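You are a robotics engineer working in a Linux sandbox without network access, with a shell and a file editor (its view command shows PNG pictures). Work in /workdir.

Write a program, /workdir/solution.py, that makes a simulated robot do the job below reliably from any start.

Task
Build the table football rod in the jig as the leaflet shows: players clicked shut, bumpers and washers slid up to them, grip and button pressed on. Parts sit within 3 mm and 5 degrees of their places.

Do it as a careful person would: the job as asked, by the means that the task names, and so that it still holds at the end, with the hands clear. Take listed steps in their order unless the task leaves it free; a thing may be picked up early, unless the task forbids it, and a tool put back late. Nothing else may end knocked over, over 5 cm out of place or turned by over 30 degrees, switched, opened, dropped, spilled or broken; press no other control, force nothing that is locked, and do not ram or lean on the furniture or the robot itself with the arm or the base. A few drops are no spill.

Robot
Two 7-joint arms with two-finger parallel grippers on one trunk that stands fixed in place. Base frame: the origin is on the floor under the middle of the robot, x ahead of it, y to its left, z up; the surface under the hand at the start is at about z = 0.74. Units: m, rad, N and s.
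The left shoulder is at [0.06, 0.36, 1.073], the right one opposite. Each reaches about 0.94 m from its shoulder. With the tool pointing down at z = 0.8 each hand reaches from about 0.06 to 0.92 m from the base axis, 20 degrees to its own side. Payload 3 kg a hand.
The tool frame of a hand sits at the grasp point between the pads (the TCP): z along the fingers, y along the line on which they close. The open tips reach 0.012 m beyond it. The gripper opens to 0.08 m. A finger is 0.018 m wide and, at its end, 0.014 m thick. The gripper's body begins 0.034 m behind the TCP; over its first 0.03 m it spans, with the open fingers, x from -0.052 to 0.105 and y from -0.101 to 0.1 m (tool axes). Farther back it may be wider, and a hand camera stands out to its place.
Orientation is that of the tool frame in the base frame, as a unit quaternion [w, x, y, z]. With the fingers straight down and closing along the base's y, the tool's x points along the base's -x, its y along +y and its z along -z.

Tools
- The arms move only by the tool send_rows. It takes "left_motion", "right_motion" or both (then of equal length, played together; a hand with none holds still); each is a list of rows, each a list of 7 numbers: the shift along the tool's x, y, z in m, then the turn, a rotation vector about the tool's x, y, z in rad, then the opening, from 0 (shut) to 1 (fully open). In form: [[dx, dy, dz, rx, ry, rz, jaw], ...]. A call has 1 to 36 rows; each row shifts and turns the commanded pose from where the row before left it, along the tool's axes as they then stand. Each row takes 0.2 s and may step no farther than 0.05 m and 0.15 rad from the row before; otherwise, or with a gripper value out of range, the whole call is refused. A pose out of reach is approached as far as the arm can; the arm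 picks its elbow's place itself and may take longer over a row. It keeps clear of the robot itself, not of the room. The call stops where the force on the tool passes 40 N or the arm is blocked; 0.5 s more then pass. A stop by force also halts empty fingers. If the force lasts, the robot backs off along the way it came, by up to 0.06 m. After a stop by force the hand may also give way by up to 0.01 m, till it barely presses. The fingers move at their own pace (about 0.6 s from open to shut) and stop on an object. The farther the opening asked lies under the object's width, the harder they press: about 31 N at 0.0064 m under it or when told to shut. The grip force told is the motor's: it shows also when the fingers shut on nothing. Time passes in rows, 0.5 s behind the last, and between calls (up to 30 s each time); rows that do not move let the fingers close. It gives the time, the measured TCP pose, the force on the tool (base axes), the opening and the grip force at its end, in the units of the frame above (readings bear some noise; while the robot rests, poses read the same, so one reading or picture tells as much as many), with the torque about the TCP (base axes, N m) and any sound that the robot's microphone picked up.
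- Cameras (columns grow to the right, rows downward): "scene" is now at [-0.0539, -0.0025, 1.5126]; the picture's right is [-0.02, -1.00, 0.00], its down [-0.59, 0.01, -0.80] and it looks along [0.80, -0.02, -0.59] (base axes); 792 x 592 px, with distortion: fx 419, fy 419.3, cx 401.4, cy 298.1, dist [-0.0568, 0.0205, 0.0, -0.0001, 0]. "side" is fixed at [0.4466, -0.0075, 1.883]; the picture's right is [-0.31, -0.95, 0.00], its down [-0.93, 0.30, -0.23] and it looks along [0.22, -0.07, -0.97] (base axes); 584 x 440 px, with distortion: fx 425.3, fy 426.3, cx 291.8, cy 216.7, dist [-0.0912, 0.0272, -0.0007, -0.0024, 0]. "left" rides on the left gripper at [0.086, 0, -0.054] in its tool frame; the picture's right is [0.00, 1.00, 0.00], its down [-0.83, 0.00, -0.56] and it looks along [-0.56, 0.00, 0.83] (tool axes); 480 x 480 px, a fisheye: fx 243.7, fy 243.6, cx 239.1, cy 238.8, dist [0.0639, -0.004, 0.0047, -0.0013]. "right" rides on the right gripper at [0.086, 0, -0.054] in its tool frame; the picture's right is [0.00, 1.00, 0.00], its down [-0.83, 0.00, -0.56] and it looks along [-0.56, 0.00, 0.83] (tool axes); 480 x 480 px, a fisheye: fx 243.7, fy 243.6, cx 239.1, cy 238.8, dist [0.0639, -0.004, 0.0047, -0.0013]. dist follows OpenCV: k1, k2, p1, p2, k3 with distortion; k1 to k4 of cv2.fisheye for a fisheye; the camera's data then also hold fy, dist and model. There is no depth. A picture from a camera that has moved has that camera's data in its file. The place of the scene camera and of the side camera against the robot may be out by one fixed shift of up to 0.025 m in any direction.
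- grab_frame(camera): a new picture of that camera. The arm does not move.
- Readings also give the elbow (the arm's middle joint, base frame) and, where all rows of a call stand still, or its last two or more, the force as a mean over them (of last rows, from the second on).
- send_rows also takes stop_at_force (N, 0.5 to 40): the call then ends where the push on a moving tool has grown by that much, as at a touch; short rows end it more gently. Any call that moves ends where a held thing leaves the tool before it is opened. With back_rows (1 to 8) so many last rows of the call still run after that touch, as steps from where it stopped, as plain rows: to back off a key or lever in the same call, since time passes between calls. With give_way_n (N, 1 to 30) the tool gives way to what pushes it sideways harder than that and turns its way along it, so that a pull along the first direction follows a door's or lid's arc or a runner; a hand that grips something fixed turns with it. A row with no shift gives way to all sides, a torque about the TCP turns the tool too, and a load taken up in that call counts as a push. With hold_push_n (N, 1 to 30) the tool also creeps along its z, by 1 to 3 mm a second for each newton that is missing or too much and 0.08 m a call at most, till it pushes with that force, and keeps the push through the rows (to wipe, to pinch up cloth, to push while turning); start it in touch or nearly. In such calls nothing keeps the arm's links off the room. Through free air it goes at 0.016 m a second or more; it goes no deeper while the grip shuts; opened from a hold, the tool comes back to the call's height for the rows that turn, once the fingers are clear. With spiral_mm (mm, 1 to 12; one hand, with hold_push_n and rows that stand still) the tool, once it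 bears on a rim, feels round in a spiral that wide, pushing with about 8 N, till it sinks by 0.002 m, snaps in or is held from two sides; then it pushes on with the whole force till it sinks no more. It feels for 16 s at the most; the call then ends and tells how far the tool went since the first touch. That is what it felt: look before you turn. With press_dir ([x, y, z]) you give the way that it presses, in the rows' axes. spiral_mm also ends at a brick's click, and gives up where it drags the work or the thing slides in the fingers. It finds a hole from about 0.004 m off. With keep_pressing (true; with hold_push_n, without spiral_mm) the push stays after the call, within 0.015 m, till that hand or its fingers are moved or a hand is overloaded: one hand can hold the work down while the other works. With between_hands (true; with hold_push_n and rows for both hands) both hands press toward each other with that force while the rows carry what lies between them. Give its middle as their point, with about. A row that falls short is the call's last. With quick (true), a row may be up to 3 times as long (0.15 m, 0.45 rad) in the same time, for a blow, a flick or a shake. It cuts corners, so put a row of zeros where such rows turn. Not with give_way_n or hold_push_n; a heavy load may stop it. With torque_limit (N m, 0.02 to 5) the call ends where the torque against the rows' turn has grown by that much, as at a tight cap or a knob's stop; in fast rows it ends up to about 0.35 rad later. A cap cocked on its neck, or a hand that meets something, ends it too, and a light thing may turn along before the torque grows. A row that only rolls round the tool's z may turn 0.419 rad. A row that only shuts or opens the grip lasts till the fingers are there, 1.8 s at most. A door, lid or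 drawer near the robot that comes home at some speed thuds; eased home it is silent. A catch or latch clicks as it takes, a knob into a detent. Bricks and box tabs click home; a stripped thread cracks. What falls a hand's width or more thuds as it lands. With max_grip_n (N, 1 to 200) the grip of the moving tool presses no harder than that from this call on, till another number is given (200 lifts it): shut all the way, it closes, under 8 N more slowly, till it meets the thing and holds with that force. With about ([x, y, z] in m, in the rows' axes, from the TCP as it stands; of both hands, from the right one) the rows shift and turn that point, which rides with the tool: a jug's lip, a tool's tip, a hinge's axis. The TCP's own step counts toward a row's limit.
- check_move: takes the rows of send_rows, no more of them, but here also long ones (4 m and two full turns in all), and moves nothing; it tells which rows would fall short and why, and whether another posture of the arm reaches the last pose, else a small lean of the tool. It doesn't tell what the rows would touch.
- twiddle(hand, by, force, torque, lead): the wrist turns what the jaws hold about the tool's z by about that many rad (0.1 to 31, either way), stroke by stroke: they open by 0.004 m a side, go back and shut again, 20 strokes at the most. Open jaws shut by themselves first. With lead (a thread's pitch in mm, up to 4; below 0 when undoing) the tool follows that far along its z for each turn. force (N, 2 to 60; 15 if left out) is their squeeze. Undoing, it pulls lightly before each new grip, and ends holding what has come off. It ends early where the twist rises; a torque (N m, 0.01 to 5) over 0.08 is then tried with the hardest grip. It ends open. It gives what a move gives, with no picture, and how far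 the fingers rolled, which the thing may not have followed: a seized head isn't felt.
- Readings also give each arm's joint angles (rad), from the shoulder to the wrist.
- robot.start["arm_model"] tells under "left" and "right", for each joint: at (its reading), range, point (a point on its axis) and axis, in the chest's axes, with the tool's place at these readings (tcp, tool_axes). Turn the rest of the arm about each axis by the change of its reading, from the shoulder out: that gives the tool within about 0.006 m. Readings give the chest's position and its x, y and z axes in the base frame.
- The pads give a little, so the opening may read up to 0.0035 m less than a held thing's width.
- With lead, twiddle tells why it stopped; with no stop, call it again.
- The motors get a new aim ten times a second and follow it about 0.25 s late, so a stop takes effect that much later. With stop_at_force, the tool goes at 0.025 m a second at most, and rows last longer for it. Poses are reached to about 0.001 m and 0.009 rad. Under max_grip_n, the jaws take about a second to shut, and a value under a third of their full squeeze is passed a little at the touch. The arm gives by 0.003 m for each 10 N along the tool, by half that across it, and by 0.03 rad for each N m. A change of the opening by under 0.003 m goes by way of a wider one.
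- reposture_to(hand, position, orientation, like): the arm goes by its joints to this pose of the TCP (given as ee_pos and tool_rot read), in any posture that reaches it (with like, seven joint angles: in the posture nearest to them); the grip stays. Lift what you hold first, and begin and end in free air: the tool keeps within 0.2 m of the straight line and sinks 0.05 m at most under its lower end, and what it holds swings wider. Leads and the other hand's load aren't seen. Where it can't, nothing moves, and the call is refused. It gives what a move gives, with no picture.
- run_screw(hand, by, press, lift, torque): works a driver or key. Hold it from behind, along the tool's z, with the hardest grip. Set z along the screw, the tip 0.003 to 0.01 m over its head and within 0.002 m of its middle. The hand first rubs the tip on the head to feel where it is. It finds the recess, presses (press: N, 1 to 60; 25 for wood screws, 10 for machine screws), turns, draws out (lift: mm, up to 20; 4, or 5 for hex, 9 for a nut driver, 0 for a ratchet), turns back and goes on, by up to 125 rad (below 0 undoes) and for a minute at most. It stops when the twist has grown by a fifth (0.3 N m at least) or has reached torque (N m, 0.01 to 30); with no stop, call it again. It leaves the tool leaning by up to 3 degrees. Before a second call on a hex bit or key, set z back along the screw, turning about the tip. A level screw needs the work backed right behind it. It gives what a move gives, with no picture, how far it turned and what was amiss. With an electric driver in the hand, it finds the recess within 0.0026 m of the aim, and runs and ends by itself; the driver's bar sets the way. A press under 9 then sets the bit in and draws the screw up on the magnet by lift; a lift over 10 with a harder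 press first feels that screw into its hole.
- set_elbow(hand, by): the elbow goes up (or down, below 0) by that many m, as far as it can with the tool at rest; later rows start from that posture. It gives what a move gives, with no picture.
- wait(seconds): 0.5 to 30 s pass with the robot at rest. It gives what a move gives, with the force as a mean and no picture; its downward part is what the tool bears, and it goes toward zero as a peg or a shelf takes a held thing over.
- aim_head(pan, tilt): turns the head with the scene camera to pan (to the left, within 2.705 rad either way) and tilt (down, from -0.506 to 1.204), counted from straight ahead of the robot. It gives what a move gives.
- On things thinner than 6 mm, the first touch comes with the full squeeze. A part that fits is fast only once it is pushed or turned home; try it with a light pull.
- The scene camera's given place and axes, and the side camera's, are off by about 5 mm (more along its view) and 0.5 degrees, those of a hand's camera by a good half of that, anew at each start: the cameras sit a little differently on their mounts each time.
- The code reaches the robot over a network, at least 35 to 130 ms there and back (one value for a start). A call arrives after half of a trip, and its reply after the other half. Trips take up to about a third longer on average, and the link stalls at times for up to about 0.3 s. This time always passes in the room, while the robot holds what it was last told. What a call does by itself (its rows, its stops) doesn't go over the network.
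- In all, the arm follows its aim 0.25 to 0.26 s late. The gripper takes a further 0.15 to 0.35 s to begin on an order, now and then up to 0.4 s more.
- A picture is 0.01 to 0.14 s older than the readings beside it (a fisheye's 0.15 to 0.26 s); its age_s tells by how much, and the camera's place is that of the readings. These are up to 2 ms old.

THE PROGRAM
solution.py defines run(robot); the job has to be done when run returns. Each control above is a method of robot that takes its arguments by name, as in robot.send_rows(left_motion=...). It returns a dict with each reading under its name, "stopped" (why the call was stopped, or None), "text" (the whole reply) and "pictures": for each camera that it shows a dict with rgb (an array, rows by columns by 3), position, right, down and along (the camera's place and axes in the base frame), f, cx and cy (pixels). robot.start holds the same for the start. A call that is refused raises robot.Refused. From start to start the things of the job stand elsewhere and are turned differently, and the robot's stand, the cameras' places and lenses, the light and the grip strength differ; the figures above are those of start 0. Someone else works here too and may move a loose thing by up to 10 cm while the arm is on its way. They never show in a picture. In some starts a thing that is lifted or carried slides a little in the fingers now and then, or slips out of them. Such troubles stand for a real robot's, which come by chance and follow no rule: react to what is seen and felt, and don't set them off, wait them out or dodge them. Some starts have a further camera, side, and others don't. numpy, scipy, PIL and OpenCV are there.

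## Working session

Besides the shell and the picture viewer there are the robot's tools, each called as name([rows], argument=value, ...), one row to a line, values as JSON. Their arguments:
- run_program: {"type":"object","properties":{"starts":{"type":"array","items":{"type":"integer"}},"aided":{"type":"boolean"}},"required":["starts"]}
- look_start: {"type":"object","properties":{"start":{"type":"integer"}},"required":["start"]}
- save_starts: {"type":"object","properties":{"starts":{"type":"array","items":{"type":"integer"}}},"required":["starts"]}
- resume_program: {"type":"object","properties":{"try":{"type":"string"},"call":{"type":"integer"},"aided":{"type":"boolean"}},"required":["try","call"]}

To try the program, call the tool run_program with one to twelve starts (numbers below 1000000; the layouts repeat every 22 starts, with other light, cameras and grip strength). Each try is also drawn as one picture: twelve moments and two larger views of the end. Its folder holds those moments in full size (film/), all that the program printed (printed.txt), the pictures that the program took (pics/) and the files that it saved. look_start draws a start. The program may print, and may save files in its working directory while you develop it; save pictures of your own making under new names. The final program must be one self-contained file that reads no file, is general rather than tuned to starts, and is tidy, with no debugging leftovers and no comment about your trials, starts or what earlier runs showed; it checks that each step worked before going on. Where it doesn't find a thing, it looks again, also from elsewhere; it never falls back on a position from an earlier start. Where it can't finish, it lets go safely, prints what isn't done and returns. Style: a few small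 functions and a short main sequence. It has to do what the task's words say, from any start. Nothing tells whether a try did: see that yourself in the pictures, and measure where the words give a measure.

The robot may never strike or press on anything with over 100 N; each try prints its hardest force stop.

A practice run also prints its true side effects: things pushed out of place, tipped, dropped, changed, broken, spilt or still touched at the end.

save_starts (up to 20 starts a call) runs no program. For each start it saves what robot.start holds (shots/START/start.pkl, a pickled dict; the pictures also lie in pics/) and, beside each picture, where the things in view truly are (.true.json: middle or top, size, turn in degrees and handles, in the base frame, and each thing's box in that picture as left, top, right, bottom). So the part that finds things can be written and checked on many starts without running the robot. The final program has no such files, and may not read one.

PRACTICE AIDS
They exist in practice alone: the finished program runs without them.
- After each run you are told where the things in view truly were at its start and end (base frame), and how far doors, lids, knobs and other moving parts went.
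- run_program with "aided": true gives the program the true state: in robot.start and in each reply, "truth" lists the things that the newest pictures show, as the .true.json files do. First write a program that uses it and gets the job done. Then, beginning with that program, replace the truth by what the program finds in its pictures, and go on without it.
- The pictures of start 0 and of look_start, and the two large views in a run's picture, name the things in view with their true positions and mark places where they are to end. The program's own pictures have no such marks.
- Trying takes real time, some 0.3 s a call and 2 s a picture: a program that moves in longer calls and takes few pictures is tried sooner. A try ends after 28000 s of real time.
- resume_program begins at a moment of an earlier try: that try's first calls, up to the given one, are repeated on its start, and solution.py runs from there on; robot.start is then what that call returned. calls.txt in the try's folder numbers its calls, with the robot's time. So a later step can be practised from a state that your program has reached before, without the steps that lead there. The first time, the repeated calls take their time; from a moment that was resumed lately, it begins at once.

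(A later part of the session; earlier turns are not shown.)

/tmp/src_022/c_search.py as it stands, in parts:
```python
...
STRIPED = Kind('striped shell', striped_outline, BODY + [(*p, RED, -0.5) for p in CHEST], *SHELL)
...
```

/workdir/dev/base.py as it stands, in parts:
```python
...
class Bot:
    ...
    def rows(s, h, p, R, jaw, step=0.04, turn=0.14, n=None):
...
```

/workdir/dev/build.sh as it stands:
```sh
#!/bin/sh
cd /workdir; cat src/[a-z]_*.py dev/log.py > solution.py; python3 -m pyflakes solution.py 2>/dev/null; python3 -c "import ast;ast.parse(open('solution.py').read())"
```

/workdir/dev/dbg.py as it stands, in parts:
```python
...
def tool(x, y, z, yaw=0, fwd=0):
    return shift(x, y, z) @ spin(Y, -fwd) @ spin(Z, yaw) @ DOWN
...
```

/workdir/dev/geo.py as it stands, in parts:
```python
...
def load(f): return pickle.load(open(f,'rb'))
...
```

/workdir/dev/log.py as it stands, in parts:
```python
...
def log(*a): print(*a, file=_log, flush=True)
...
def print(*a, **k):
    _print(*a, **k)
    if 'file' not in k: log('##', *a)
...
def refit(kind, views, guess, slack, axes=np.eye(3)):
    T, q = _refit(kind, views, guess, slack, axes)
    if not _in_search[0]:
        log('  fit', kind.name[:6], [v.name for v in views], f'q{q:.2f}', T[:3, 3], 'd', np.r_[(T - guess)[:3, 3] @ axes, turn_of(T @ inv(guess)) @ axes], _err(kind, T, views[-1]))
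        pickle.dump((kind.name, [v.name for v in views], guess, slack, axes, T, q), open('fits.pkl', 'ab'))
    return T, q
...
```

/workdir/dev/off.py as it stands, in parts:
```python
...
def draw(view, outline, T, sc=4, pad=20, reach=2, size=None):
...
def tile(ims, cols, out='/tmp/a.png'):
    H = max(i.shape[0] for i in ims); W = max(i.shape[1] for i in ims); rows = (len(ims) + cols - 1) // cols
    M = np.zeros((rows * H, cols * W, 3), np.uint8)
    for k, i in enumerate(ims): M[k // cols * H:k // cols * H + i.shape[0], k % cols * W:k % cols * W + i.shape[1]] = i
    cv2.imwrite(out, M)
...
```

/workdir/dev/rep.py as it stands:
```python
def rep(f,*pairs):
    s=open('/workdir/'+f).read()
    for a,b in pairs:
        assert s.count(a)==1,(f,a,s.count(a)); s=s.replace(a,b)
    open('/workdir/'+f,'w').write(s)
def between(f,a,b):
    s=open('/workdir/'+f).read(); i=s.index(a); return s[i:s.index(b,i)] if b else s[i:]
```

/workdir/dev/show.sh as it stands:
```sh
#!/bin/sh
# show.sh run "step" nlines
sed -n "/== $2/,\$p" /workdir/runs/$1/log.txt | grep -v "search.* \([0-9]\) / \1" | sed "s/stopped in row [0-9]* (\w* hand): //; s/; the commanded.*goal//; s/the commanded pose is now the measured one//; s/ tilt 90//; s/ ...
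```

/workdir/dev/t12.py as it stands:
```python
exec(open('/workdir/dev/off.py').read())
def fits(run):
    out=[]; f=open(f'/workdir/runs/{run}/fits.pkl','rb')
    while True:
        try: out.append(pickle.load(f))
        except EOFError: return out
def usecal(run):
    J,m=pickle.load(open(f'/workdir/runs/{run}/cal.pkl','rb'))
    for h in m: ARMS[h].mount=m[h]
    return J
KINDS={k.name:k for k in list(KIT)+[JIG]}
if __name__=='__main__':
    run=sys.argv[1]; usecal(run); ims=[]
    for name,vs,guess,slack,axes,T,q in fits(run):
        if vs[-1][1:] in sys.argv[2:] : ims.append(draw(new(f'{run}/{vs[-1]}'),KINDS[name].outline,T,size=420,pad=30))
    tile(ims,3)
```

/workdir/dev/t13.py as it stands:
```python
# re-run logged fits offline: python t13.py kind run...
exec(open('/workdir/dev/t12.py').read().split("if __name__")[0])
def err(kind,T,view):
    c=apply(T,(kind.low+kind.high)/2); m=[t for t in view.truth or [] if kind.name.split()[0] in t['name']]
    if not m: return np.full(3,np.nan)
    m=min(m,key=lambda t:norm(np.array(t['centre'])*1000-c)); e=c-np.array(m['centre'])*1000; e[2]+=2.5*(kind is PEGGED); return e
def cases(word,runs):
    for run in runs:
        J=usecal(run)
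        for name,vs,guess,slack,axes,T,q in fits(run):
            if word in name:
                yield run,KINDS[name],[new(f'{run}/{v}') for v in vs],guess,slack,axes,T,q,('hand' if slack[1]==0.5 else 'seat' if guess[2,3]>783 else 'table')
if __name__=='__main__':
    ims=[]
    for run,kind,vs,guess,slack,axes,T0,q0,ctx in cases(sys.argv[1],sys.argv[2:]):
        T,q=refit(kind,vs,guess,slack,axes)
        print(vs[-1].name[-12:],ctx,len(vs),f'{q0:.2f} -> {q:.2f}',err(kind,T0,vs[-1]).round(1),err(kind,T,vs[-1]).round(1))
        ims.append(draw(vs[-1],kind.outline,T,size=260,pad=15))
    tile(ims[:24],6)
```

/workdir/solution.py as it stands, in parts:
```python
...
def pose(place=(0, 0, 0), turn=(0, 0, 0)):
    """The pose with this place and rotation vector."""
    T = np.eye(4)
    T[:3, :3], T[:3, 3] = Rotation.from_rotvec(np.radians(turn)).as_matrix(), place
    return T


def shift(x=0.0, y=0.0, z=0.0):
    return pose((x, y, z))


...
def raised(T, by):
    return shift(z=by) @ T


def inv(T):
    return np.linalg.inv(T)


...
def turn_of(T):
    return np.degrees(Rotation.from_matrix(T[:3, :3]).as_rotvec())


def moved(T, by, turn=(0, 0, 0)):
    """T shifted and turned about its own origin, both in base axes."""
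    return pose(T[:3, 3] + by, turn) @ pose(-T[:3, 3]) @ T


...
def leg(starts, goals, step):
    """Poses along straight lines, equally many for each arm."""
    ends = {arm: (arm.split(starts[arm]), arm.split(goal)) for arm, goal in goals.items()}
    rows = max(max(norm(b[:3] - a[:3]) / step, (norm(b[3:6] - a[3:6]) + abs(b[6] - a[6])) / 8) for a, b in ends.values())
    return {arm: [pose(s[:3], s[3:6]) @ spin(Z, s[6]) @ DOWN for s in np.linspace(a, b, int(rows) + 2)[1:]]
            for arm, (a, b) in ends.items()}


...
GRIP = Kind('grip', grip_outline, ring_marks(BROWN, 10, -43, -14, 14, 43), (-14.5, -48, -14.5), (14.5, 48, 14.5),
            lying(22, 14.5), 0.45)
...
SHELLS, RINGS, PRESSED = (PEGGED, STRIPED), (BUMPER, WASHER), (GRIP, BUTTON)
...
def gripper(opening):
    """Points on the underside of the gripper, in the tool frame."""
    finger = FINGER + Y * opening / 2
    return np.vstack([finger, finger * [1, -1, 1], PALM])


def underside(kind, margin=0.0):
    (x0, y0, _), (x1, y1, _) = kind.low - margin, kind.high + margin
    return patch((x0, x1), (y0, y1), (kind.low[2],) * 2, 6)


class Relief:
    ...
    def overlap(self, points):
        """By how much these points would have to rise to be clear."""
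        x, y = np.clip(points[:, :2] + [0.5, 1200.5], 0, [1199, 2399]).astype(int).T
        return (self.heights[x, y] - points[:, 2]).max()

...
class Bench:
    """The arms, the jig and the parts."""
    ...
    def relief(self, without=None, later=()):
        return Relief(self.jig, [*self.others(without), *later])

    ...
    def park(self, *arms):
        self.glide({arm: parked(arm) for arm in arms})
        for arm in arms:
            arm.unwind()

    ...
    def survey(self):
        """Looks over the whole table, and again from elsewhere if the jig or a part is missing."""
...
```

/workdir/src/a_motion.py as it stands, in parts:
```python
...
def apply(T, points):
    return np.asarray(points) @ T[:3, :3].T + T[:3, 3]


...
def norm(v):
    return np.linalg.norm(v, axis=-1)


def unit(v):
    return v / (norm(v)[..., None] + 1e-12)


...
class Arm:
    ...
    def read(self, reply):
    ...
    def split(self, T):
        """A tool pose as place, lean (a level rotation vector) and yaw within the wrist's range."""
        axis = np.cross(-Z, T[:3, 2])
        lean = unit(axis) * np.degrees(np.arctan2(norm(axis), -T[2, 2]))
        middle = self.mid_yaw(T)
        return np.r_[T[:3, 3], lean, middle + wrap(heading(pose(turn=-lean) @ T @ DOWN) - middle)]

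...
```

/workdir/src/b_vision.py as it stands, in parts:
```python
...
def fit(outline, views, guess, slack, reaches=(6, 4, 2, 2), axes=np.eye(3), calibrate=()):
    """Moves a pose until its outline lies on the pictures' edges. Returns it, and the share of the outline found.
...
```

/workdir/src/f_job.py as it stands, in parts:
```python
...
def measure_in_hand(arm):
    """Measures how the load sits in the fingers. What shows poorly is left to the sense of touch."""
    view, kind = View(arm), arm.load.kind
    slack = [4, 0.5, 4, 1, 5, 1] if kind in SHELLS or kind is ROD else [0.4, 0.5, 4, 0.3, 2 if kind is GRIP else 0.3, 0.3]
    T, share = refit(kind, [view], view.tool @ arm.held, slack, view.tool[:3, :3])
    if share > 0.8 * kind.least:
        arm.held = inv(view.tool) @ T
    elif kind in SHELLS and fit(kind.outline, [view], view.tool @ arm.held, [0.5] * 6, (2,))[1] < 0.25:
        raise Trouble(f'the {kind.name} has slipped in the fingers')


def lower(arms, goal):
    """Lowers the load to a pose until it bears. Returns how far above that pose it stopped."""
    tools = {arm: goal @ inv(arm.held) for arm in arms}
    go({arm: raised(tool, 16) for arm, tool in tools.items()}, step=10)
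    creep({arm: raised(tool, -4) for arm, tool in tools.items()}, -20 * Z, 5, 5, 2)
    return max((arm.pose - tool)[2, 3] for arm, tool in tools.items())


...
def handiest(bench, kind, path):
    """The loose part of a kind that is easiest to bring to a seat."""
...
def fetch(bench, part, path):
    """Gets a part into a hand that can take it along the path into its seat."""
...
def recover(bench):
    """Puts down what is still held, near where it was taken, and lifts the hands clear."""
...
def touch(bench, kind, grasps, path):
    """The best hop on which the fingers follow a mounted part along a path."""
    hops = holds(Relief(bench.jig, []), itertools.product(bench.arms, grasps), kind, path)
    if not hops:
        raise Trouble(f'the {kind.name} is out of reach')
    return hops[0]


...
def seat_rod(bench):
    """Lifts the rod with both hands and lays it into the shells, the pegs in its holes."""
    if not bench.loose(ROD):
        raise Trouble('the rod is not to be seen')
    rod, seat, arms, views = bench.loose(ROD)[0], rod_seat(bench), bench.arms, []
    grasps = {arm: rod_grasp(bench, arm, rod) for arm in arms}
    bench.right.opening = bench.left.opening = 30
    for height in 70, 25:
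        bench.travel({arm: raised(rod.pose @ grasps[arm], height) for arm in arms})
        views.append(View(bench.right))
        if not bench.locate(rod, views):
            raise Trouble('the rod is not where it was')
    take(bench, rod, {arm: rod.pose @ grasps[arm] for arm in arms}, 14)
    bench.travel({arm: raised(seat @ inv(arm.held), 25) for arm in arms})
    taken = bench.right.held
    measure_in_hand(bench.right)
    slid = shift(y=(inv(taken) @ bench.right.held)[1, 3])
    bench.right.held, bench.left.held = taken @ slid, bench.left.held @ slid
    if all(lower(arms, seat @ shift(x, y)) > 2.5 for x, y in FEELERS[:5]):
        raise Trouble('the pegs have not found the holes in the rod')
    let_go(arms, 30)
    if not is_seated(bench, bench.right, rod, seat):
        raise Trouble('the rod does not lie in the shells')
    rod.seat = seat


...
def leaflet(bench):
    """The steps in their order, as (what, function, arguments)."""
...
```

```bash
cd /workdir && sh dev/show.sh 025_start38 "right striped" 13 170 | tail -10; sh dev/show.sh 025_start38 "left striped" 13 170 | tail -9; sh dev/show.sh 025_start39 "middle pegged" 22 170 | tail -10
```

```text
 hop right last cost 0.0 open 50 [685. -520. 754. 0. -0. 0. 0.] -> [791. -350. 807. 0. 0. -0. -0.]
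 creep c192 r [-0. -0. -25.] False off [0.6 -0.4 -0. ] w50.2 F [0.8 -0.1 0.8]
 fit stripe [v042] q0.41 [818.8 -348.7 826.5] d [-6.7 0. 2.6 0.2 -2.1 0.1] err [6.9 0.3 -0.3] -0.1 tilt 2
 c201 t336 r [791.5 -349.2 810. ] w33.1 F [-0.6 0. 0.9] {stop_a: 5} STOP 
 c202 t338 r [791.4 -349.5 810. ] w33.1 F [0.9 -0.3 1.1] {stop_a: 5} STOP 
 creep c202 r [-0. -0. -20.] True off [0.2 0. 7.1] w33.1 F [0.9 -0.3 1.1]
 gap 3.1
 c203 t340 r [791.8 -349.4 809.1] w33.1 F [0. -0.2 0.7] {hold_p: 10, spiral: 3} SANK; snap
 fit stripe [v043, v044] q0.83 [811.4 -349.3 799. ] d [1.4 0.2 -1.2 1.1 -0.1 -0.1] err [0.4 -0.3 -1.1] -0.1 tilt 0
== middle striped shell (call 208, real 632s) [-2 46 4 79 -3 55 3] [2 18 -23 107 8 57 -25]
 creep c244 r [-0. -0. -25.] False off [-1.2 1.1 0.2] w50.5 F [-0.2 0.1 0.4]
 fit stripe [v052] q0.76 [810.3 -10.9 831.1] d [-1.3 0.2 1. 0.2 -1. 0. ] err [-1.7 0.2 -0.5] -0.3 tilt 0
 c255 t420 r [789.2 -9.1 809.9] w32.7 F [-1.4 0.1 0.6] {stop_a: 5} STOP 
 c256 t421 r [789.1 -9.2 809.9] w32.7 F [-0.4 -0.1 0.8] {stop_a: 5} STOP 
 creep c256 r [-0. -0. -20.] True off [-0.3 0.1 4.1] w32.7 F [-0.4 -0.1 0.8]
 gap 0.1
 c257 t423 r [788.5 -9. 808.9] w32.7 F [-0.6 -1. 0.1] {hold_p: 10, spiral: 3} SANK; snap
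 fit stripe [v053, v054] q0.86 [809.3 -9.3 798.4] d [-0.9 0.3 -1.9 0.1 0.9 -0.1] err [-1.7 -0.2 -1.3] -0.1 tilt 0
== right bumper (call 262, real 772s) [10 60 28 63 -37 54 -137] [2 18 -23 107 8 57 -25]
== left pegged shell (call 103, real 380s) [-14 17 -5 107 2 56 -20] [14 67 17 44 -16 72 -154]
 fit pegged [v027] q1.00 [765.1 332.9 747.2] d [-0.5 -0.2 0. -0.7 -0.3 0.1] err [0.2 -0.4 0.4] -0.1 tilt 0
 fit pegged [v027, v028] q0.94 [764.9 332.8 747.2] d [0. -0.2 0.1 -0.6 -0. -0. ] err [0.1 -0.4 0.6] -0.1 tilt 0
 hop left via cost 7.6 open 44 [734. 347. 754. -0. -0. 0. -25.] -> [741. 360. 754. 0. -0. 0. -0.]
 creep c112 l [-0. -0. -25.] False off [-0.2 0.8 -0.5] w44.3 F [-0.2 0.8 0.5]
 fit pegged [v029] q0.94 [775.1 359.3 776.2] d [-0.5 -0.2 0.6 0.7 -0.5 -0.1] err [0.1 -0.6 0.4] -0.2 tilt 0
 c123 t224 l [741.3 360.5 754.6] w27.2 F [0. -0.8 1.2] {stop_a: 5} STOP 
 c124 t226 l [742.4 360. 754.7] w27.2 F [0.1 -0.2 -0.3] {stop_a: 5} STOP 
 creep c124 l [-0. -0. -20.] True off [1.7 -0.1 3.2] w27.2 F [0.1 -0.2 -0.3]
 gap -0.8
```

```bash
cd /workdir && cat > /tmp/q.py <<'E'
exec(open('/workdir/dev/t13.py').read().split("if __name__=='__main__':\n    ims")[0])
ims=[]; rows=[]
import os
for run,kind,vs,guess,slack,axes,T0,q0,ctx in cases('shell',sorted(r for r in os.listdir('runs') if r[:3] in('025','022'))):
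    if ctx!='hand': continue
    T,q=refit(kind,vs,guess,slack,axes); e=err(kind,T,vs[-1]); eg=err(kind,guess,vs[-1])
    rows.append((kind is STRIPED,q0,q,*e,*eg))
    if q<0.66 or abs(e).max()>2.2:
        print(vs[-1].name[4:],kind.name[:4],f'{q0:.2f} -> {q:.2f}',e.round(1),'guess',eg.round(1),round(fit(kind.outline,vs,guess,[.5]*6,(2,))[1],2))
        ims.append(draw(vs[-1],kind.outline,T,size=320,pad=15))
R=np.array(rows)
for s in 0,1: r=R[R[:,0]==s]; print(len(r),'q',np.percentile(r[:,2],[5,25,50]),'fit mean',np.nanmean(r[:,3:6],0),'sd',np.nanstd(r[:,3:6],0),'guess mean',np.nanmean(r[:,6:],0),'sd',np.nanstd(r[:,6:],0))
tile(ims[:12],4)
E
python3 /tmp/q.py
```

```text
start3/v021 pegg 0.69 -> 0.66 [ 0.6 -0.3  0.2] guess [ 0.1 -0.1 -0.1] 0.69
start3/v042 stri 0.59 -> 0.59 [ 0.2  0.  -0.5] guess [-0.2 -0.1 -1.1] 0.59
start3/v047 stri 0.61 -> 0.61 [-0.   0.7  0.2] guess [-0.9  0.6  0.3] 0.58
start4/v029 pegg 0.59 -> 0.56 [ 0.2 -0.2  0.7] guess [ 0.5 -0.4  0.5] 0.62
start4/v051 stri 0.63 -> 0.66 [ 1.   0.5 -0.1] guess [0.1 0.5 3.7] 0.14
start4/v056 stri 0.48 -> 0.56 [-0.3  0.4  0.1] guess [-0.6  0.1  0.6] 0.55
start5/v027 pegg 0.61 -> 0.61 [ 3.9 -0.1  2.1] guess [ 0.5 -0.1  0.1] 0.67
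start5/v040 pegg 0.66 -> 0.66 [0.1 0.3 0.2] guess [-0.1  0.3  0.2] 0.64
start5/v053 stri 0.62 -> 0.61 [0.2 0.4 0.2] guess [-0.5  0.4  0.5] 0.58
start5/v058 stri 0.60 -> 0.62 [1.  0.5 0.2] guess [0.2 0.5 0.1] 0.6
start29/v068 stri 0.51 -> 0.50 [ 0.8  0.1 -1.3] guess [-0.2  0.4  2.1] 0.23
start31/v042 stri 0.55 -> 0.46 [ 0.4 -0.3  0.2] guess [-0.2 -0.2  0.5] 0.6
start31/v047 stri 0.53 -> 0.55 [ 0.3  0.7 -0.5] guess [-0.2  0.6 -0.2] 0.58
start31/v055 stri 0.60 -> 0.58 [-0.1  0.5 -0.1] guess [-0.4  0.4 -0.1] 0.59
start32/v056 stri 0.65 -> 0.65 [0.  0.1 0.5] guess [-0.5  0.3  0. ] 0.58
start33/v049 stri 0.62 -> 0.63 [ 0.7  0.2 -0.6] guess [-0.4  0.4  0.7] 0.61
start35/v039 stri 0.65 -> 0.65 [ 0.7 -0.   0.1] guess [ 0.1 -0.1  0.1] 0.6
start37/v063 stri 0.65 -> 0.66 [ 0.4 -0.2  0.9] guess [-0.2 -0.3  1.1] 0.62
start38/v042 stri 0.41 -> 0.56 [ 1.1  0.3 -0.1] guess [0.1 0.2 3.1] 0.33
start39/v024 pegg 0.64 -> 0.63 [ 4.8 -0.1  2.5] guess [0.4 0.2 0.3] 0.53
start39/v045 stri 0.57 -> 0.54 [ 0.7  0.5 -0.1] guess [-0.2  0.4  0.4] 0.53
start41/v042 stri 0.50 -> 0.50 [ 0.9  0.5 -0.9] guess [0.1 0.4 1.4] 0.51
start41/v047 stri 0.53 -> 0.54 [-0.1  0.6 -0.8] guess [-0.8  0.5 -0.1] 0.55
start41/v052 stri 0.61 -> 0.65 [-0.7 -0.1  0. ] guess [-0.7 -0.1  0.1] 0.66
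start42/v052 stri 0.51 -> 0.51 [ 0.6 -0.2 -0. ] guess [0.2 0.  0.2] 0.57
start42/v057 stri 0.57 -> 0.57 [-0.4 -0.4 -0.4] guess [-1.  -0.3 -0.1] 0.55
71 q [0.66 0.79 0.84] fit mean [-0.01 -0.    0.11] sd [0.86 0.37 0.66] guess mean [-0.35 -0.05  0.45] sd [0.43 0.35 0.71]
61 q [0.51 0.63 0.73] fit mean [ 0.16  0.08 -0.03] sd [0.56 0.33 0.53] guess mean [-0.24  0.05  0.49] sd [0.38 0.39 0.76]
```

View /tmp/a.png

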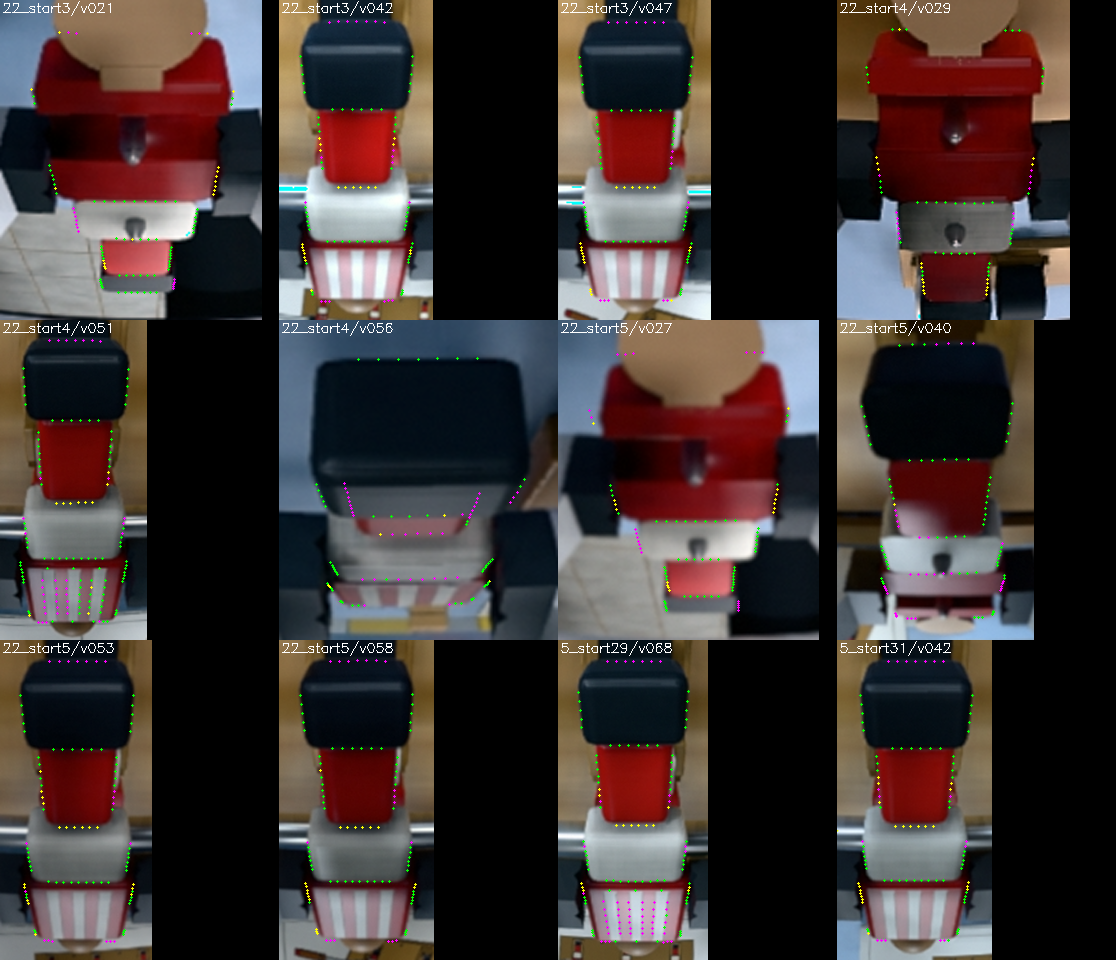

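```bash
cd /workdir && cat > /tmp/q.py <<'E'
exec(open('/workdir/dev/t13.py').read().split("if __name__=='__main__':\n    ims")[0])
import os
def truth_tilt(kind,T,view):
    c=apply(T,(kind.low+kind.high)/2); m=[t for t in view.truth or [] if kind.name.split()[0] in t['name']]
    return min(m,key=lambda t:norm(np.array(t['centre'])*1000-c))['tilt'] if m else np.nan
C=[c for c in cases('shell',sorted(r for r in os.listdir('runs') if r[:3] in('025','022'))) if c[-1]=='hand']
for sx,sp in (4,5),(1,5),(0.6,3):
  rows=[]; bad=[]
  for run,kind,vs,guess,slack,axes,T0,q0,ctx in C:
    usecal(run); y=vs[0].tool[:3,1]; x=unit(np.cross(y,Z)); A=np.c_[x,y,np.cross(x,y)]
    T,q=refit(kind,vs,guess,[sx,.5,4,1,sp,1],A); e=err(kind,T,vs[-1]); tilt=np.degrees(np.arccos(T[2,2])); tt=truth_tilt(kind,T,vs[-1])
    rows.append((kind is STRIPED,q,*e,tilt-tt))
    if abs(e).max()>1.6 or abs(tilt-tt)>2 or q<.5 or tt>1: bad.append(f'{vs[-1].name[9:]} q{q:.2f} {e.round(1)} {tilt:.0f}/{tt}')
  R=np.array(rows); print(sx,sp,'mean',np.nanmean(R[:,2:],0),'sd',np.nanstd(R[:,2:],0)); print('  ',' | '.join(bad).replace('  ',' '))
E
python3 /tmp/q.py
```

```text
4 5 mean [0.07 0.04 0.04 0.63] sd [0.75 0.36 0.61 0.43]
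   3/v016 q0.73 [ 1.7 -0.1 0.7] 0/0 | 3/v052 q0.73 [ 0.5 -0.4 0.5] 3/2 | 4/v051 q0.66 [ 1.  0.5 -0.1] 3/3 | 5/v027 q0.61 [ 4.1 -0.1 2.2] 0/0 | 29/v035 q0.79 [ 0.5 0. -0.1] 7/7 | 29/v043 q0.76 [-0.6 -0.1 -0.6] 4/4 | 29/v068 q0.50 [ 0.8 0.1 -1.3] 3/2 | 30/v016 q0.91 [-0.2 -0.1 0.3] 3/3 | 31/v042 q0.46 [ 0.4 -0.3 0.2] 1/0 | 38/v042 q0.57 [ 1.1 0.3 -0.1] 3/2 | 38/v052 q0.76 [-1.7 0.2 -0.6] 1/0 | 39/v024 q0.63 [ 4.9 -0.1 2.6] 1/1 | 41/v016 q0.94 [-0.1 -0.5 -0.6] 5/5 | 41/v042 q0.50 [ 0.9 0.5 -0.9] 2/2
1 5 mean [0.03 0.04 0.03 0.62] sd [0.58 0.36 0.55 0.44]
   3/v052 q0.73 [ 0.4 -0.4 0.5] 3/2 | 4/v051 q0.66 [ 1.  0.5 -0.1] 3/3 | 5/v027 q0.61 [ 2.6 -0.2 1.3] 0/0 | 29/v035 q0.79 [ 0.5 0. -0.1] 7/7 | 29/v043 q0.76 [-0.7 -0.1 -0.6] 4/4 | 29/v068 q0.50 [ 0.8 0.1 -1.3] 3/2 | 30/v016 q0.91 [-0.2 -0.1 0.3] 3/3 | 31/v042 q0.46 [ 0.4 -0.3 0.2] 1/0 | 38/v042 q0.57 [ 1.1 0.3 -0.1] 3/2 | 38/v052 q0.76 [-1.7 0.2 -0.5] 1/0 | 39/v024 q0.55 [2. 0.2 1. ] 1/1 | 41/v016 q0.94 [-0.1 -0.5 -0.6] 5/5 | 41/v042 q0.50 [ 0.9 0.5 -0.9] 2/2
0.6 3 mean [0.   0.04 0.02 0.62] sd [0.51 0.36 0.54 0.44]
   3/v052 q0.73 [ 0.4 -0.4 0.5] 3/2 | 4/v051 q0.67 [ 1.  0.5 -0.1] 3/3 | 29/v035 q0.79 [ 0.5 0. -0.1] 7/7 | 29/v043 q0.76 [-0.7 -0.1 -0.6] 4/4 | 29/v068 q0.50 [ 0.7 0.1 -1.3] 3/2 | 30/v016 q0.91 [-0.2 -0.1 0.3] 3/3 | 31/v042 q0.47 [ 0.4 -0.3 0.2] 1/0 | 38/v042 q0.57 [ 1.1 0.3 -0.1] 3/2 | 41/v016 q0.94 [-0.2 -0.5 -0.6] 5/5 | 41/v042 q0.50 [ 0.9 0.5 -0.8] 2/2
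```

```bash
cd /workdir && python3 - <<'E'
exec(open('dev/rep.py').read())
rep('src/f_job.py',
("""    \"\"\"Measures how the load sits in the fingers. What shows poorly is left to the sense of touch.\"\"\"
""","""    \"\"\"Measures how the load has sunk and tipped in the fingers. What shows poorly is left to the sense of touch.\"\"\"
"""),
(between('src/f_job.py',"    slack = [4, 0.5, 4, 1, 5, 1]","    if share > 0.8"),"""    across = view.tool[:3, 1]
    level = unit(np.cross(across, Z))
    slack = [0.5, 0.5, 4, 0.4, 4 if kind in SHELLS else 2 if kind is GRIP else 0.3, 0.4]
    T, share = refit(kind, [view], view.tool @ arm.held, slack, np.c_[level, across, np.cross(level, across)])
"""),
(between('src/f_job.py',"    taken = bench.right.held","    if all(lower(arms"),""))
E
cat > dev/x_drop.py <<'E'
def drop_carry(bench, arm, goal, share):
    points = np.vstack([gripper(arm.width), apply(arm.held, underside(arm.load.kind))])
    path = leg({arm: arm.aim}, {arm: goal}, 15)[arm]
    rise = max(bench.relief().overlap(np.vstack([apply(T, points) for T in [arm.aim] + path])) + 15, 0)
    poses = [arm.aim]
    for G in raised(arm.aim, rise), raised(goal, rise), goal:
        poses += leg({arm: poses[-1]}, {arm: G}, 40)[arm]; poses += poses[-1:]
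    poses = poses[1:37]; rows = []
    for k, T in enumerate(poses):
        step, arm.aim = inv(arm.aim) @ T, T
        rows.append([*(step[:3, 3] / 1000).tolist(), *np.radians(turn_of(step)).tolist(), 0.5 if k >= share * len(poses) - 2 else 0.0])
    arm.read(arm.robot.send_rows(**{arm.name + '_motion': rows})); arm.aim, arm.opening = arm.pose, 40
    log('drop', arm.load.kind.name, f'row {share * len(poses):.0f} of {len(poses)}', poses[min(int(share * len(poses)), len(poses) - 1)][:3, 3])
    bench.parts.remove(arm.load); arm.load = None
def run(robot):
    b = Bench(robot); b.survey(); rng = np.random.default_rng(int(abs(robot.start['left_ee_pos'][1]) * 1e4))
    for what, f, *a in leaflet(b)[8:14]:
        kind, seat, lead = a; entry = seat @ shift(y=-lead); path = [entry, entry @ shift(y=30)]
        try:
            hop = fetch(b, handiest(b, kind, path), path)
            drop_carry(b, hop.arm, moved(hop.end @ shift(y=-42), -30 * X) @ inv(hop.arm.held), rng.uniform(0.1, 0.9))
        except Trouble as e: print(what, e); recover(b)
    b.park(*b.arms); robot.wait(seconds=5); b.survey()
    views = b.views; th = {(t['name'], tuple(np.round(t['centre'], 2))): t for v in views for t in v.truth}
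    for t in th.values():
        if 'shell' not in t['name'] and 'rod' not in t['name']: log('truth', t['name'], np.array(t['centre']) * 1000, t.get('yaw'), t.get('tilt'))
    for p in b.parts:
        if p.kind in RINGS + PRESSED: log('found', p.kind.name, p.pose[:3, 3], p.pose[:3, 1] * 10)
E
cat src/[a-z]_*.py dev/log.py dev/x_drop.py > solution.py; python3 -m pyflakes solution.py | head -5
```

```text
python3.13: No module named pyflakes
```

run_program(starts=[1,9,14,6], aided=true)

```text
start 1: the program ran to its end; ended at 238 s after 125 calls; force stops 0; side effects: none; picture: runs/026_start1/film.png
truly, at the start (base frame, m): steel rod middle [0.905, -0.13, 0.777], turned 90.0 degrees; pegged player shell middle [0.624, 0.179, 0.749], turned -34.0 degrees; pegged player shell middle [0.841, 0.239, 0.749], turned 170.0 degrees; pegged player shell middle [0.646, 0.299, 0.749], turned -73.0 degrees; rubber bumper middle [0.639, 0.005, 0.763], turned 0.0 degrees; nylon washer middle [0.641, 0.056, 0.763], turned -180.0 degrees; rubber bumper middle [0.639, -0.265, 0.763], turned 0.0 degrees; nylon washer middle [0.642, -0.316, 0.763], turned -180.0 degrees; striped player shell middle [0.58, -0.186, 0.746], turned -178.0 degrees; striped player shell middle [0.854, -0.471, 0.746], turned -109.0 degrees; striped player shell middle [0.709, -0.524, 0.746], turned -115.0 degrees; wooden grip middle [0.641, -0.1, 0.762], turned 180.0 degrees; end button middle [0.641, -0.199, 0.761], turned 134.0 degrees
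truly, at the end (base frame, m): steel rod middle [0.905, -0.13, 0.777], turned 90.0 degrees; pegged player shell middle [0.624, 0.179, 0.749], turned -34.0 degrees; pegged player shell middle [0.841, 0.239, 0.749], turned 170.0 degrees; pegged player shell middle [0.646, 0.299, 0.749], turned -73.0 degrees; rubber bumper middle [0.752, 0.281, 0.752], turned -177.0 degrees; nylon washer middle [0.677, 0.071, 0.743], turned 84.0 degrees; rubber bumper middle [0.692, -0.399, 0.755], turned 2.0 degrees; nylon washer middle [0.765, -0.454, 0.755], turned 175.0 degrees; striped player shell middle [0.58, -0.186, 0.746], turned -178.0 degrees; striped player shell middle [0.854, -0.471, 0.747], turned -109.0 degrees; striped player shell middle [0.709, -0.524, 0.746], turned -115.0 degrees; wooden grip middle [0.687, -0.265, 0.755], turned -5.0 degrees; end button middle [0.641, -0.199, 0.761], turned 134.0 degrees; leaflet middle [1.085, -0.161, 0.873], turned -87.0 degrees
truly, parts that move: floor fan vanes turns from 0 (shut) to 180 (open) degrees: 0 at the start, 0 to 0 on the way, 0 at the end
button the fingers met something on the way to the button

start 9: the program ran to its end; ended at 276 s after 126 calls; force stops 1, the hardest at 40 N; side effects: none; picture: runs/026_start9/film.png
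truly, at the start (base frame, m): steel rod middle [0.905, 0.07, 0.777], turned 90.0 degrees; pegged player shell middle [0.642, 0.355, 0.749], turned 176.0 degrees; pegged player shell middle [0.756, 0.527, 0.749], turned -90.0 degrees; pegged player shell middle [0.786, 0.399, 0.749], turned -117.0 degrees; rubber bumper middle [0.639, 0.205, 0.763], turned 0.0 degrees; nylon washer middle [0.641, 0.256, 0.763], turned -180.0 degrees; rubber bumper middle [0.639, -0.065, 0.763], turned 0.0 degrees; nylon washer middle [0.641, -0.116, 0.763], turned -180.0 degrees; striped player shell middle [0.611, -0.205, 0.746], turned -100.0 degrees; striped player shell middle [0.806, -0.285, 0.746], turned -177.0 degrees; striped player shell middle [0.627, -0.379, 0.746], turned 158.0 degrees; wooden grip middle [0.641, 0.1, 0.762], turned 180.0 degrees; end button middle [0.641, 0.001, 0.761], turned 134.0 degrees
truly, at the end (base frame, m): steel rod middle [0.905, 0.07, 0.777], turned 90.0 degrees; pegged player shell middle [0.642, 0.355, 0.749], turned 176.0 degrees; pegged player shell middle [0.756, 0.527, 0.749], turned -90.0 degrees; pegged player shell middle [0.786, 0.399, 0.749], turned -117.0 degrees; rubber bumper middle [0.683, 0.258, 0.754], turned 124.0 degrees; nylon washer middle [0.641, 0.256, 0.763], turned -180.0 degrees; rubber bumper middle [0.686, -0.159, 0.754], turned 179.0 degrees; nylon washer middle [0.655, -0.136, 0.754], turned 179.0 degrees; striped player shell middle [0.611, -0.205, 0.746], turned -100.0 degrees; striped player shell middle [0.806, -0.285, 0.746], turned -177.0 degrees; striped player shell middle [0.627, -0.379, 0.746], turned 158.0 degrees; wooden grip middle [0.708, -0.134, 0.768], turned -137.0 degrees; end button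 middle [0.696, -0.048, 0.75], turned -114.0 degrees; leaflet middle [1.096, 0.061, 0.873], turned -91.0 degrees
left washer the fingers met something on the way to the washer

start 14: the program ran to its end; ended at 290 s after 136 calls; force stops 0; side effects: none; picture: runs/026_start14/film.png
truly, at the start (base frame, m): steel rod middle [0.905, -0.18, 0.777], turned 90.0 degrees; pegged player shell middle [0.871, 0.162, 0.749], turned -65.0 degrees; pegged player shell middle [0.67, 0.215, 0.749], turned -101.0 degrees; pegged player shell middle [0.68, 0.113, 0.749], turned -81.0 degrees; rubber bumper middle [0.639, -0.045, 0.763], turned 0.0 degrees; nylon washer middle [0.641, 0.006, 0.763], turned -180.0 degrees; rubber bumper middle [0.639, -0.315, 0.763], turned 0.0 degrees; nylon washer middle [0.642, -0.366, 0.763], turned -180.0 degrees; striped player shell middle [0.682, -0.612, 0.746], turned -94.0 degrees; striped player shell middle [0.687, -0.49, 0.746], turned -137.0 degrees; striped player shell middle [0.832, -0.498, 0.746], turned -171.0 degrees; wooden grip middle [0.641, -0.15, 0.762], turned 180.0 degrees; end button middle [0.641, -0.249, 0.761], turned 134.0 degrees
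truly, at the end (base frame, m): steel rod middle [0.905, -0.18, 0.777], turned 90.0 degrees; pegged player shell middle [0.871, 0.162, 0.749], turned -65.0 degrees; pegged player shell middle [0.67, 0.215, 0.749], turned -101.0 degrees; pegged player shell middle [0.68, 0.113, 0.749], turned -81.0 degrees; rubber bumper middle [0.677, -0.047, 0.752], turned -9.0 degrees; nylon washer middle [0.79, 0.15, 0.755], turned -1.0 degrees; rubber bumper middle [0.68, -0.373, 0.752], turned -116.0 degrees; nylon washer middle [0.642, -0.366, 0.763], turned -180.0 degrees; striped player shell middle [0.682, -0.612, 0.746], turned -94.0 degrees; striped player shell middle [0.686, -0.491, 0.747], turned -139.0 degrees; striped player shell middle [0.832, -0.498, 0.746], turned -171.0 degrees; wooden grip middle [0.794, -0.486, 0.754], turned -1.0 degrees; end button middle [0.772, -0.549, 0.75], turned 124.0 degrees
truly, parts that move: floor fan vanes turns from 0 (shut) to 180 (open) degrees: 0 at the start, 0 to 0 on the way, 0 at the end
right washer the fingers met something on the way to the washer

start 6: the program ran to its end; ended at 281 s after 136 calls; force stops 0; side effects: rod grip on the floor; picture: runs/026_start6/film.png
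truly, at the start (base frame, m): steel rod middle [0.905, -0.13, 0.777], turned 90.0 degrees; pegged player shell middle [0.739, 0.328, 0.749], turned 108.0 degrees; pegged player shell middle [0.627, 0.193, 0.749], turned 45.0 degrees; pegged player shell middle [0.801, 0.185, 0.749], turned -166.0 degrees; rubber bumper middle [0.639, 0.005, 0.763], turned 0.0 degrees; nylon washer middle [0.641, 0.056, 0.763], turned -180.0 degrees; rubber bumper middle [0.639, -0.265, 0.763], turned 0.0 degrees; nylon washer middle [0.641, -0.316, 0.763], turned -180.0 degrees; striped player shell middle [0.659, -0.374, 0.746], turned -110.0 degrees; striped player shell middle [0.711, -0.457, 0.746], turned -94.0 degrees; striped player shell middle [0.759, -0.587, 0.746], turned 137.0 degrees; wooden grip middle [0.641, -0.1, 0.762], turned 180.0 degrees; end button middle [0.641, -0.199, 0.761], turned 134.0 degrees
truly, at the end (base frame, m): steel rod middle [0.905, -0.13, 0.777], turned 90.0 degrees; pegged player shell middle [0.739, 0.328, 0.749], turned 108.0 degrees; pegged player shell middle [0.626, 0.192, 0.749], turned 44.0 degrees; pegged player shell middle [0.801, 0.185, 0.749], turned -166.0 degrees; rubber bumper middle [0.683, 0.177, 0.754], turned 28.0 degrees; nylon washer middle [0.637, 0.037, 0.755], turned 89.0 degrees; rubber bumper middle [0.69, -0.301, 0.755], turned -28.0 degrees; nylon washer middle [0.639, -0.316, 0.763], turned -178.0 degrees; striped player shell middle [0.659, -0.374, 0.746], turned -110.0 degrees; striped player shell middle [0.711, -0.457, 0.746], turned -94.0 degrees; striped player shell middle [0.761, -0.588, 0.747], turned 136.0 degrees; wooden grip middle [-0.084, -0.24, 0.015], turned -171.0 degrees; end button middle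 [0.64, -0.261, 0.763], turned 151.0 degrees
truly, parts that move: floor fan vanes turns from 0 (shut) to 180 (open) degrees: 0 at the start, 0 to 0 on the way, 0 at the end
right washer the fingers met something on the way to the washer
```

```bash
cd /workdir; for s in 1 9 14 6; do echo "-- $s"; grep -h "^drop\|^truth\|^found" runs/026_start$s/log.txt | sed 's/  */ /g; s/\[ /[/g; s/rubber //; s/nylon //; s/wooden //; s/end //; s/\.[0-9]*//g' | awk '{k=$1; $1=""; a[k]=a[k] " |" $0} END{for(k in a) print k, a[k]}'; done; sh dev/build.sh
```

```text
-- 1
truth  | bumper [752 281 752] -177 0 | washer [677 71 743] 84 180 | bumper [692 -399 755] 2 90 | washer [765 -454 755] 175 90 | grip [687 -265 755] -5 90 | button [641 -199 761] 134 94 | leaflet [1085 -161 873] -87 0 | floor fan vanes [450 764 990] None None
found  | grip [687 -265 754] [0 10 0 ] | bumper [692 -399 754] [-0 10 0 ] | bumper [752 280 751] [-5 -8 0 ] | washer [765 -454 757] [0 10 0 ] | washer [676 71 744] [-0 0 10] | button [640 -201 760] [-0 10 0]
drop  | bumper row 6 of 13 [709 -397 814] | bumper row 5 of 12 [699 90 814 ] | washer row 8 of 12 [760 -493 797] | washer row 4 of 10 [696 110 794] | grip row 5 of 18 [682 -229 814]
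-- 9
truth  | bumper [683 258 754] 124 90 | washer [641 256 763] -180 90 | bumper [686 -159 754] 179 90 | washer [655 -136 754] 179 90 | grip [708 -134 768] -137 90 | button [696 -48 750] -114 180 | leaflet [1096 61 873] -91 0
found  | grip [708 -134 768] [-6 7 0] | bumper [683 258 754] [-8 -5 0 ] | bumper [686 -158 755] [0 10 -0 ] | washer [641 255 763] [0 10 0] | washer [654 -135 755] [0 10 0 ] | button [695 -48 747] [-9 -1 0]
drop  | bumper row 4 of 13 [691 -165 815] | bumper row 9 of 28 [686 274 815] | washer row 4 of 12 [682 -175 795] | grip row 8 of 18 [715 -136 816] | button row 6 of 16 [691 -146 795]
-- 14
truth  | bumper [677 -47 752] -9 180 | washer [790 150 755] -1 90 | bumper [680 -373 752] -116 0 | washer [642 -366 763] -180 90 | grip [794 -486 754] -1 90 | button [772 -549 750] 124 180 | leaflet [1061 -252 873] -96 0 | floor fan vanes [450 714 990] None None
found  | grip [794 -487 755] [0 10 -0] | bumper [676 -47 752] [9 -2 -0 ] | bumper [680 -373 751] [0 0 10] | washer [641 -365 762] [0 10 0] | washer [789 150 755] [0 10 0 ] | button [772 -548 746] [-10 -0 0]
drop  | bumper row 5 of 13 [709 -448 816] | bumper row 3 of 12 [677 12 814] | washer row 8 of 10 [779 143 797] | grip row 13 of 18 [758 -531 817] | button row 9 of 16 [729 -502 809]
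-- 6
truth  | bumper [683 177 754] 28 90 | washer [637 37 755] 89 166 | bumper [690 -301 755] -28 90 | washer [639 -316 763] -178 90 | grip [-84 -240 15] -171 90 | button [640 -261 763] 151 154 | leaflet [1093 -194 873] -81 0 | floor fan vanes [450 763 990] None None
found  | bumper [683 176 754] [-4 9 0 ] | bumper [689 -301 754] [-4 -8 0 ] | washer [639 -315 762] [0 10 0] | washer [635 38 762] [0 10 0] | button [640 -258 761] [0 10 0]
drop  | bumper row 3 of 13 [673 -331 813] | bumper row 9 of 12 [779 202 818] | washer row 3 of 10 [669 82 792] | grip row 14 of 18 [780 -552 819] | button row 3 of 16 [666 -276 805]
```

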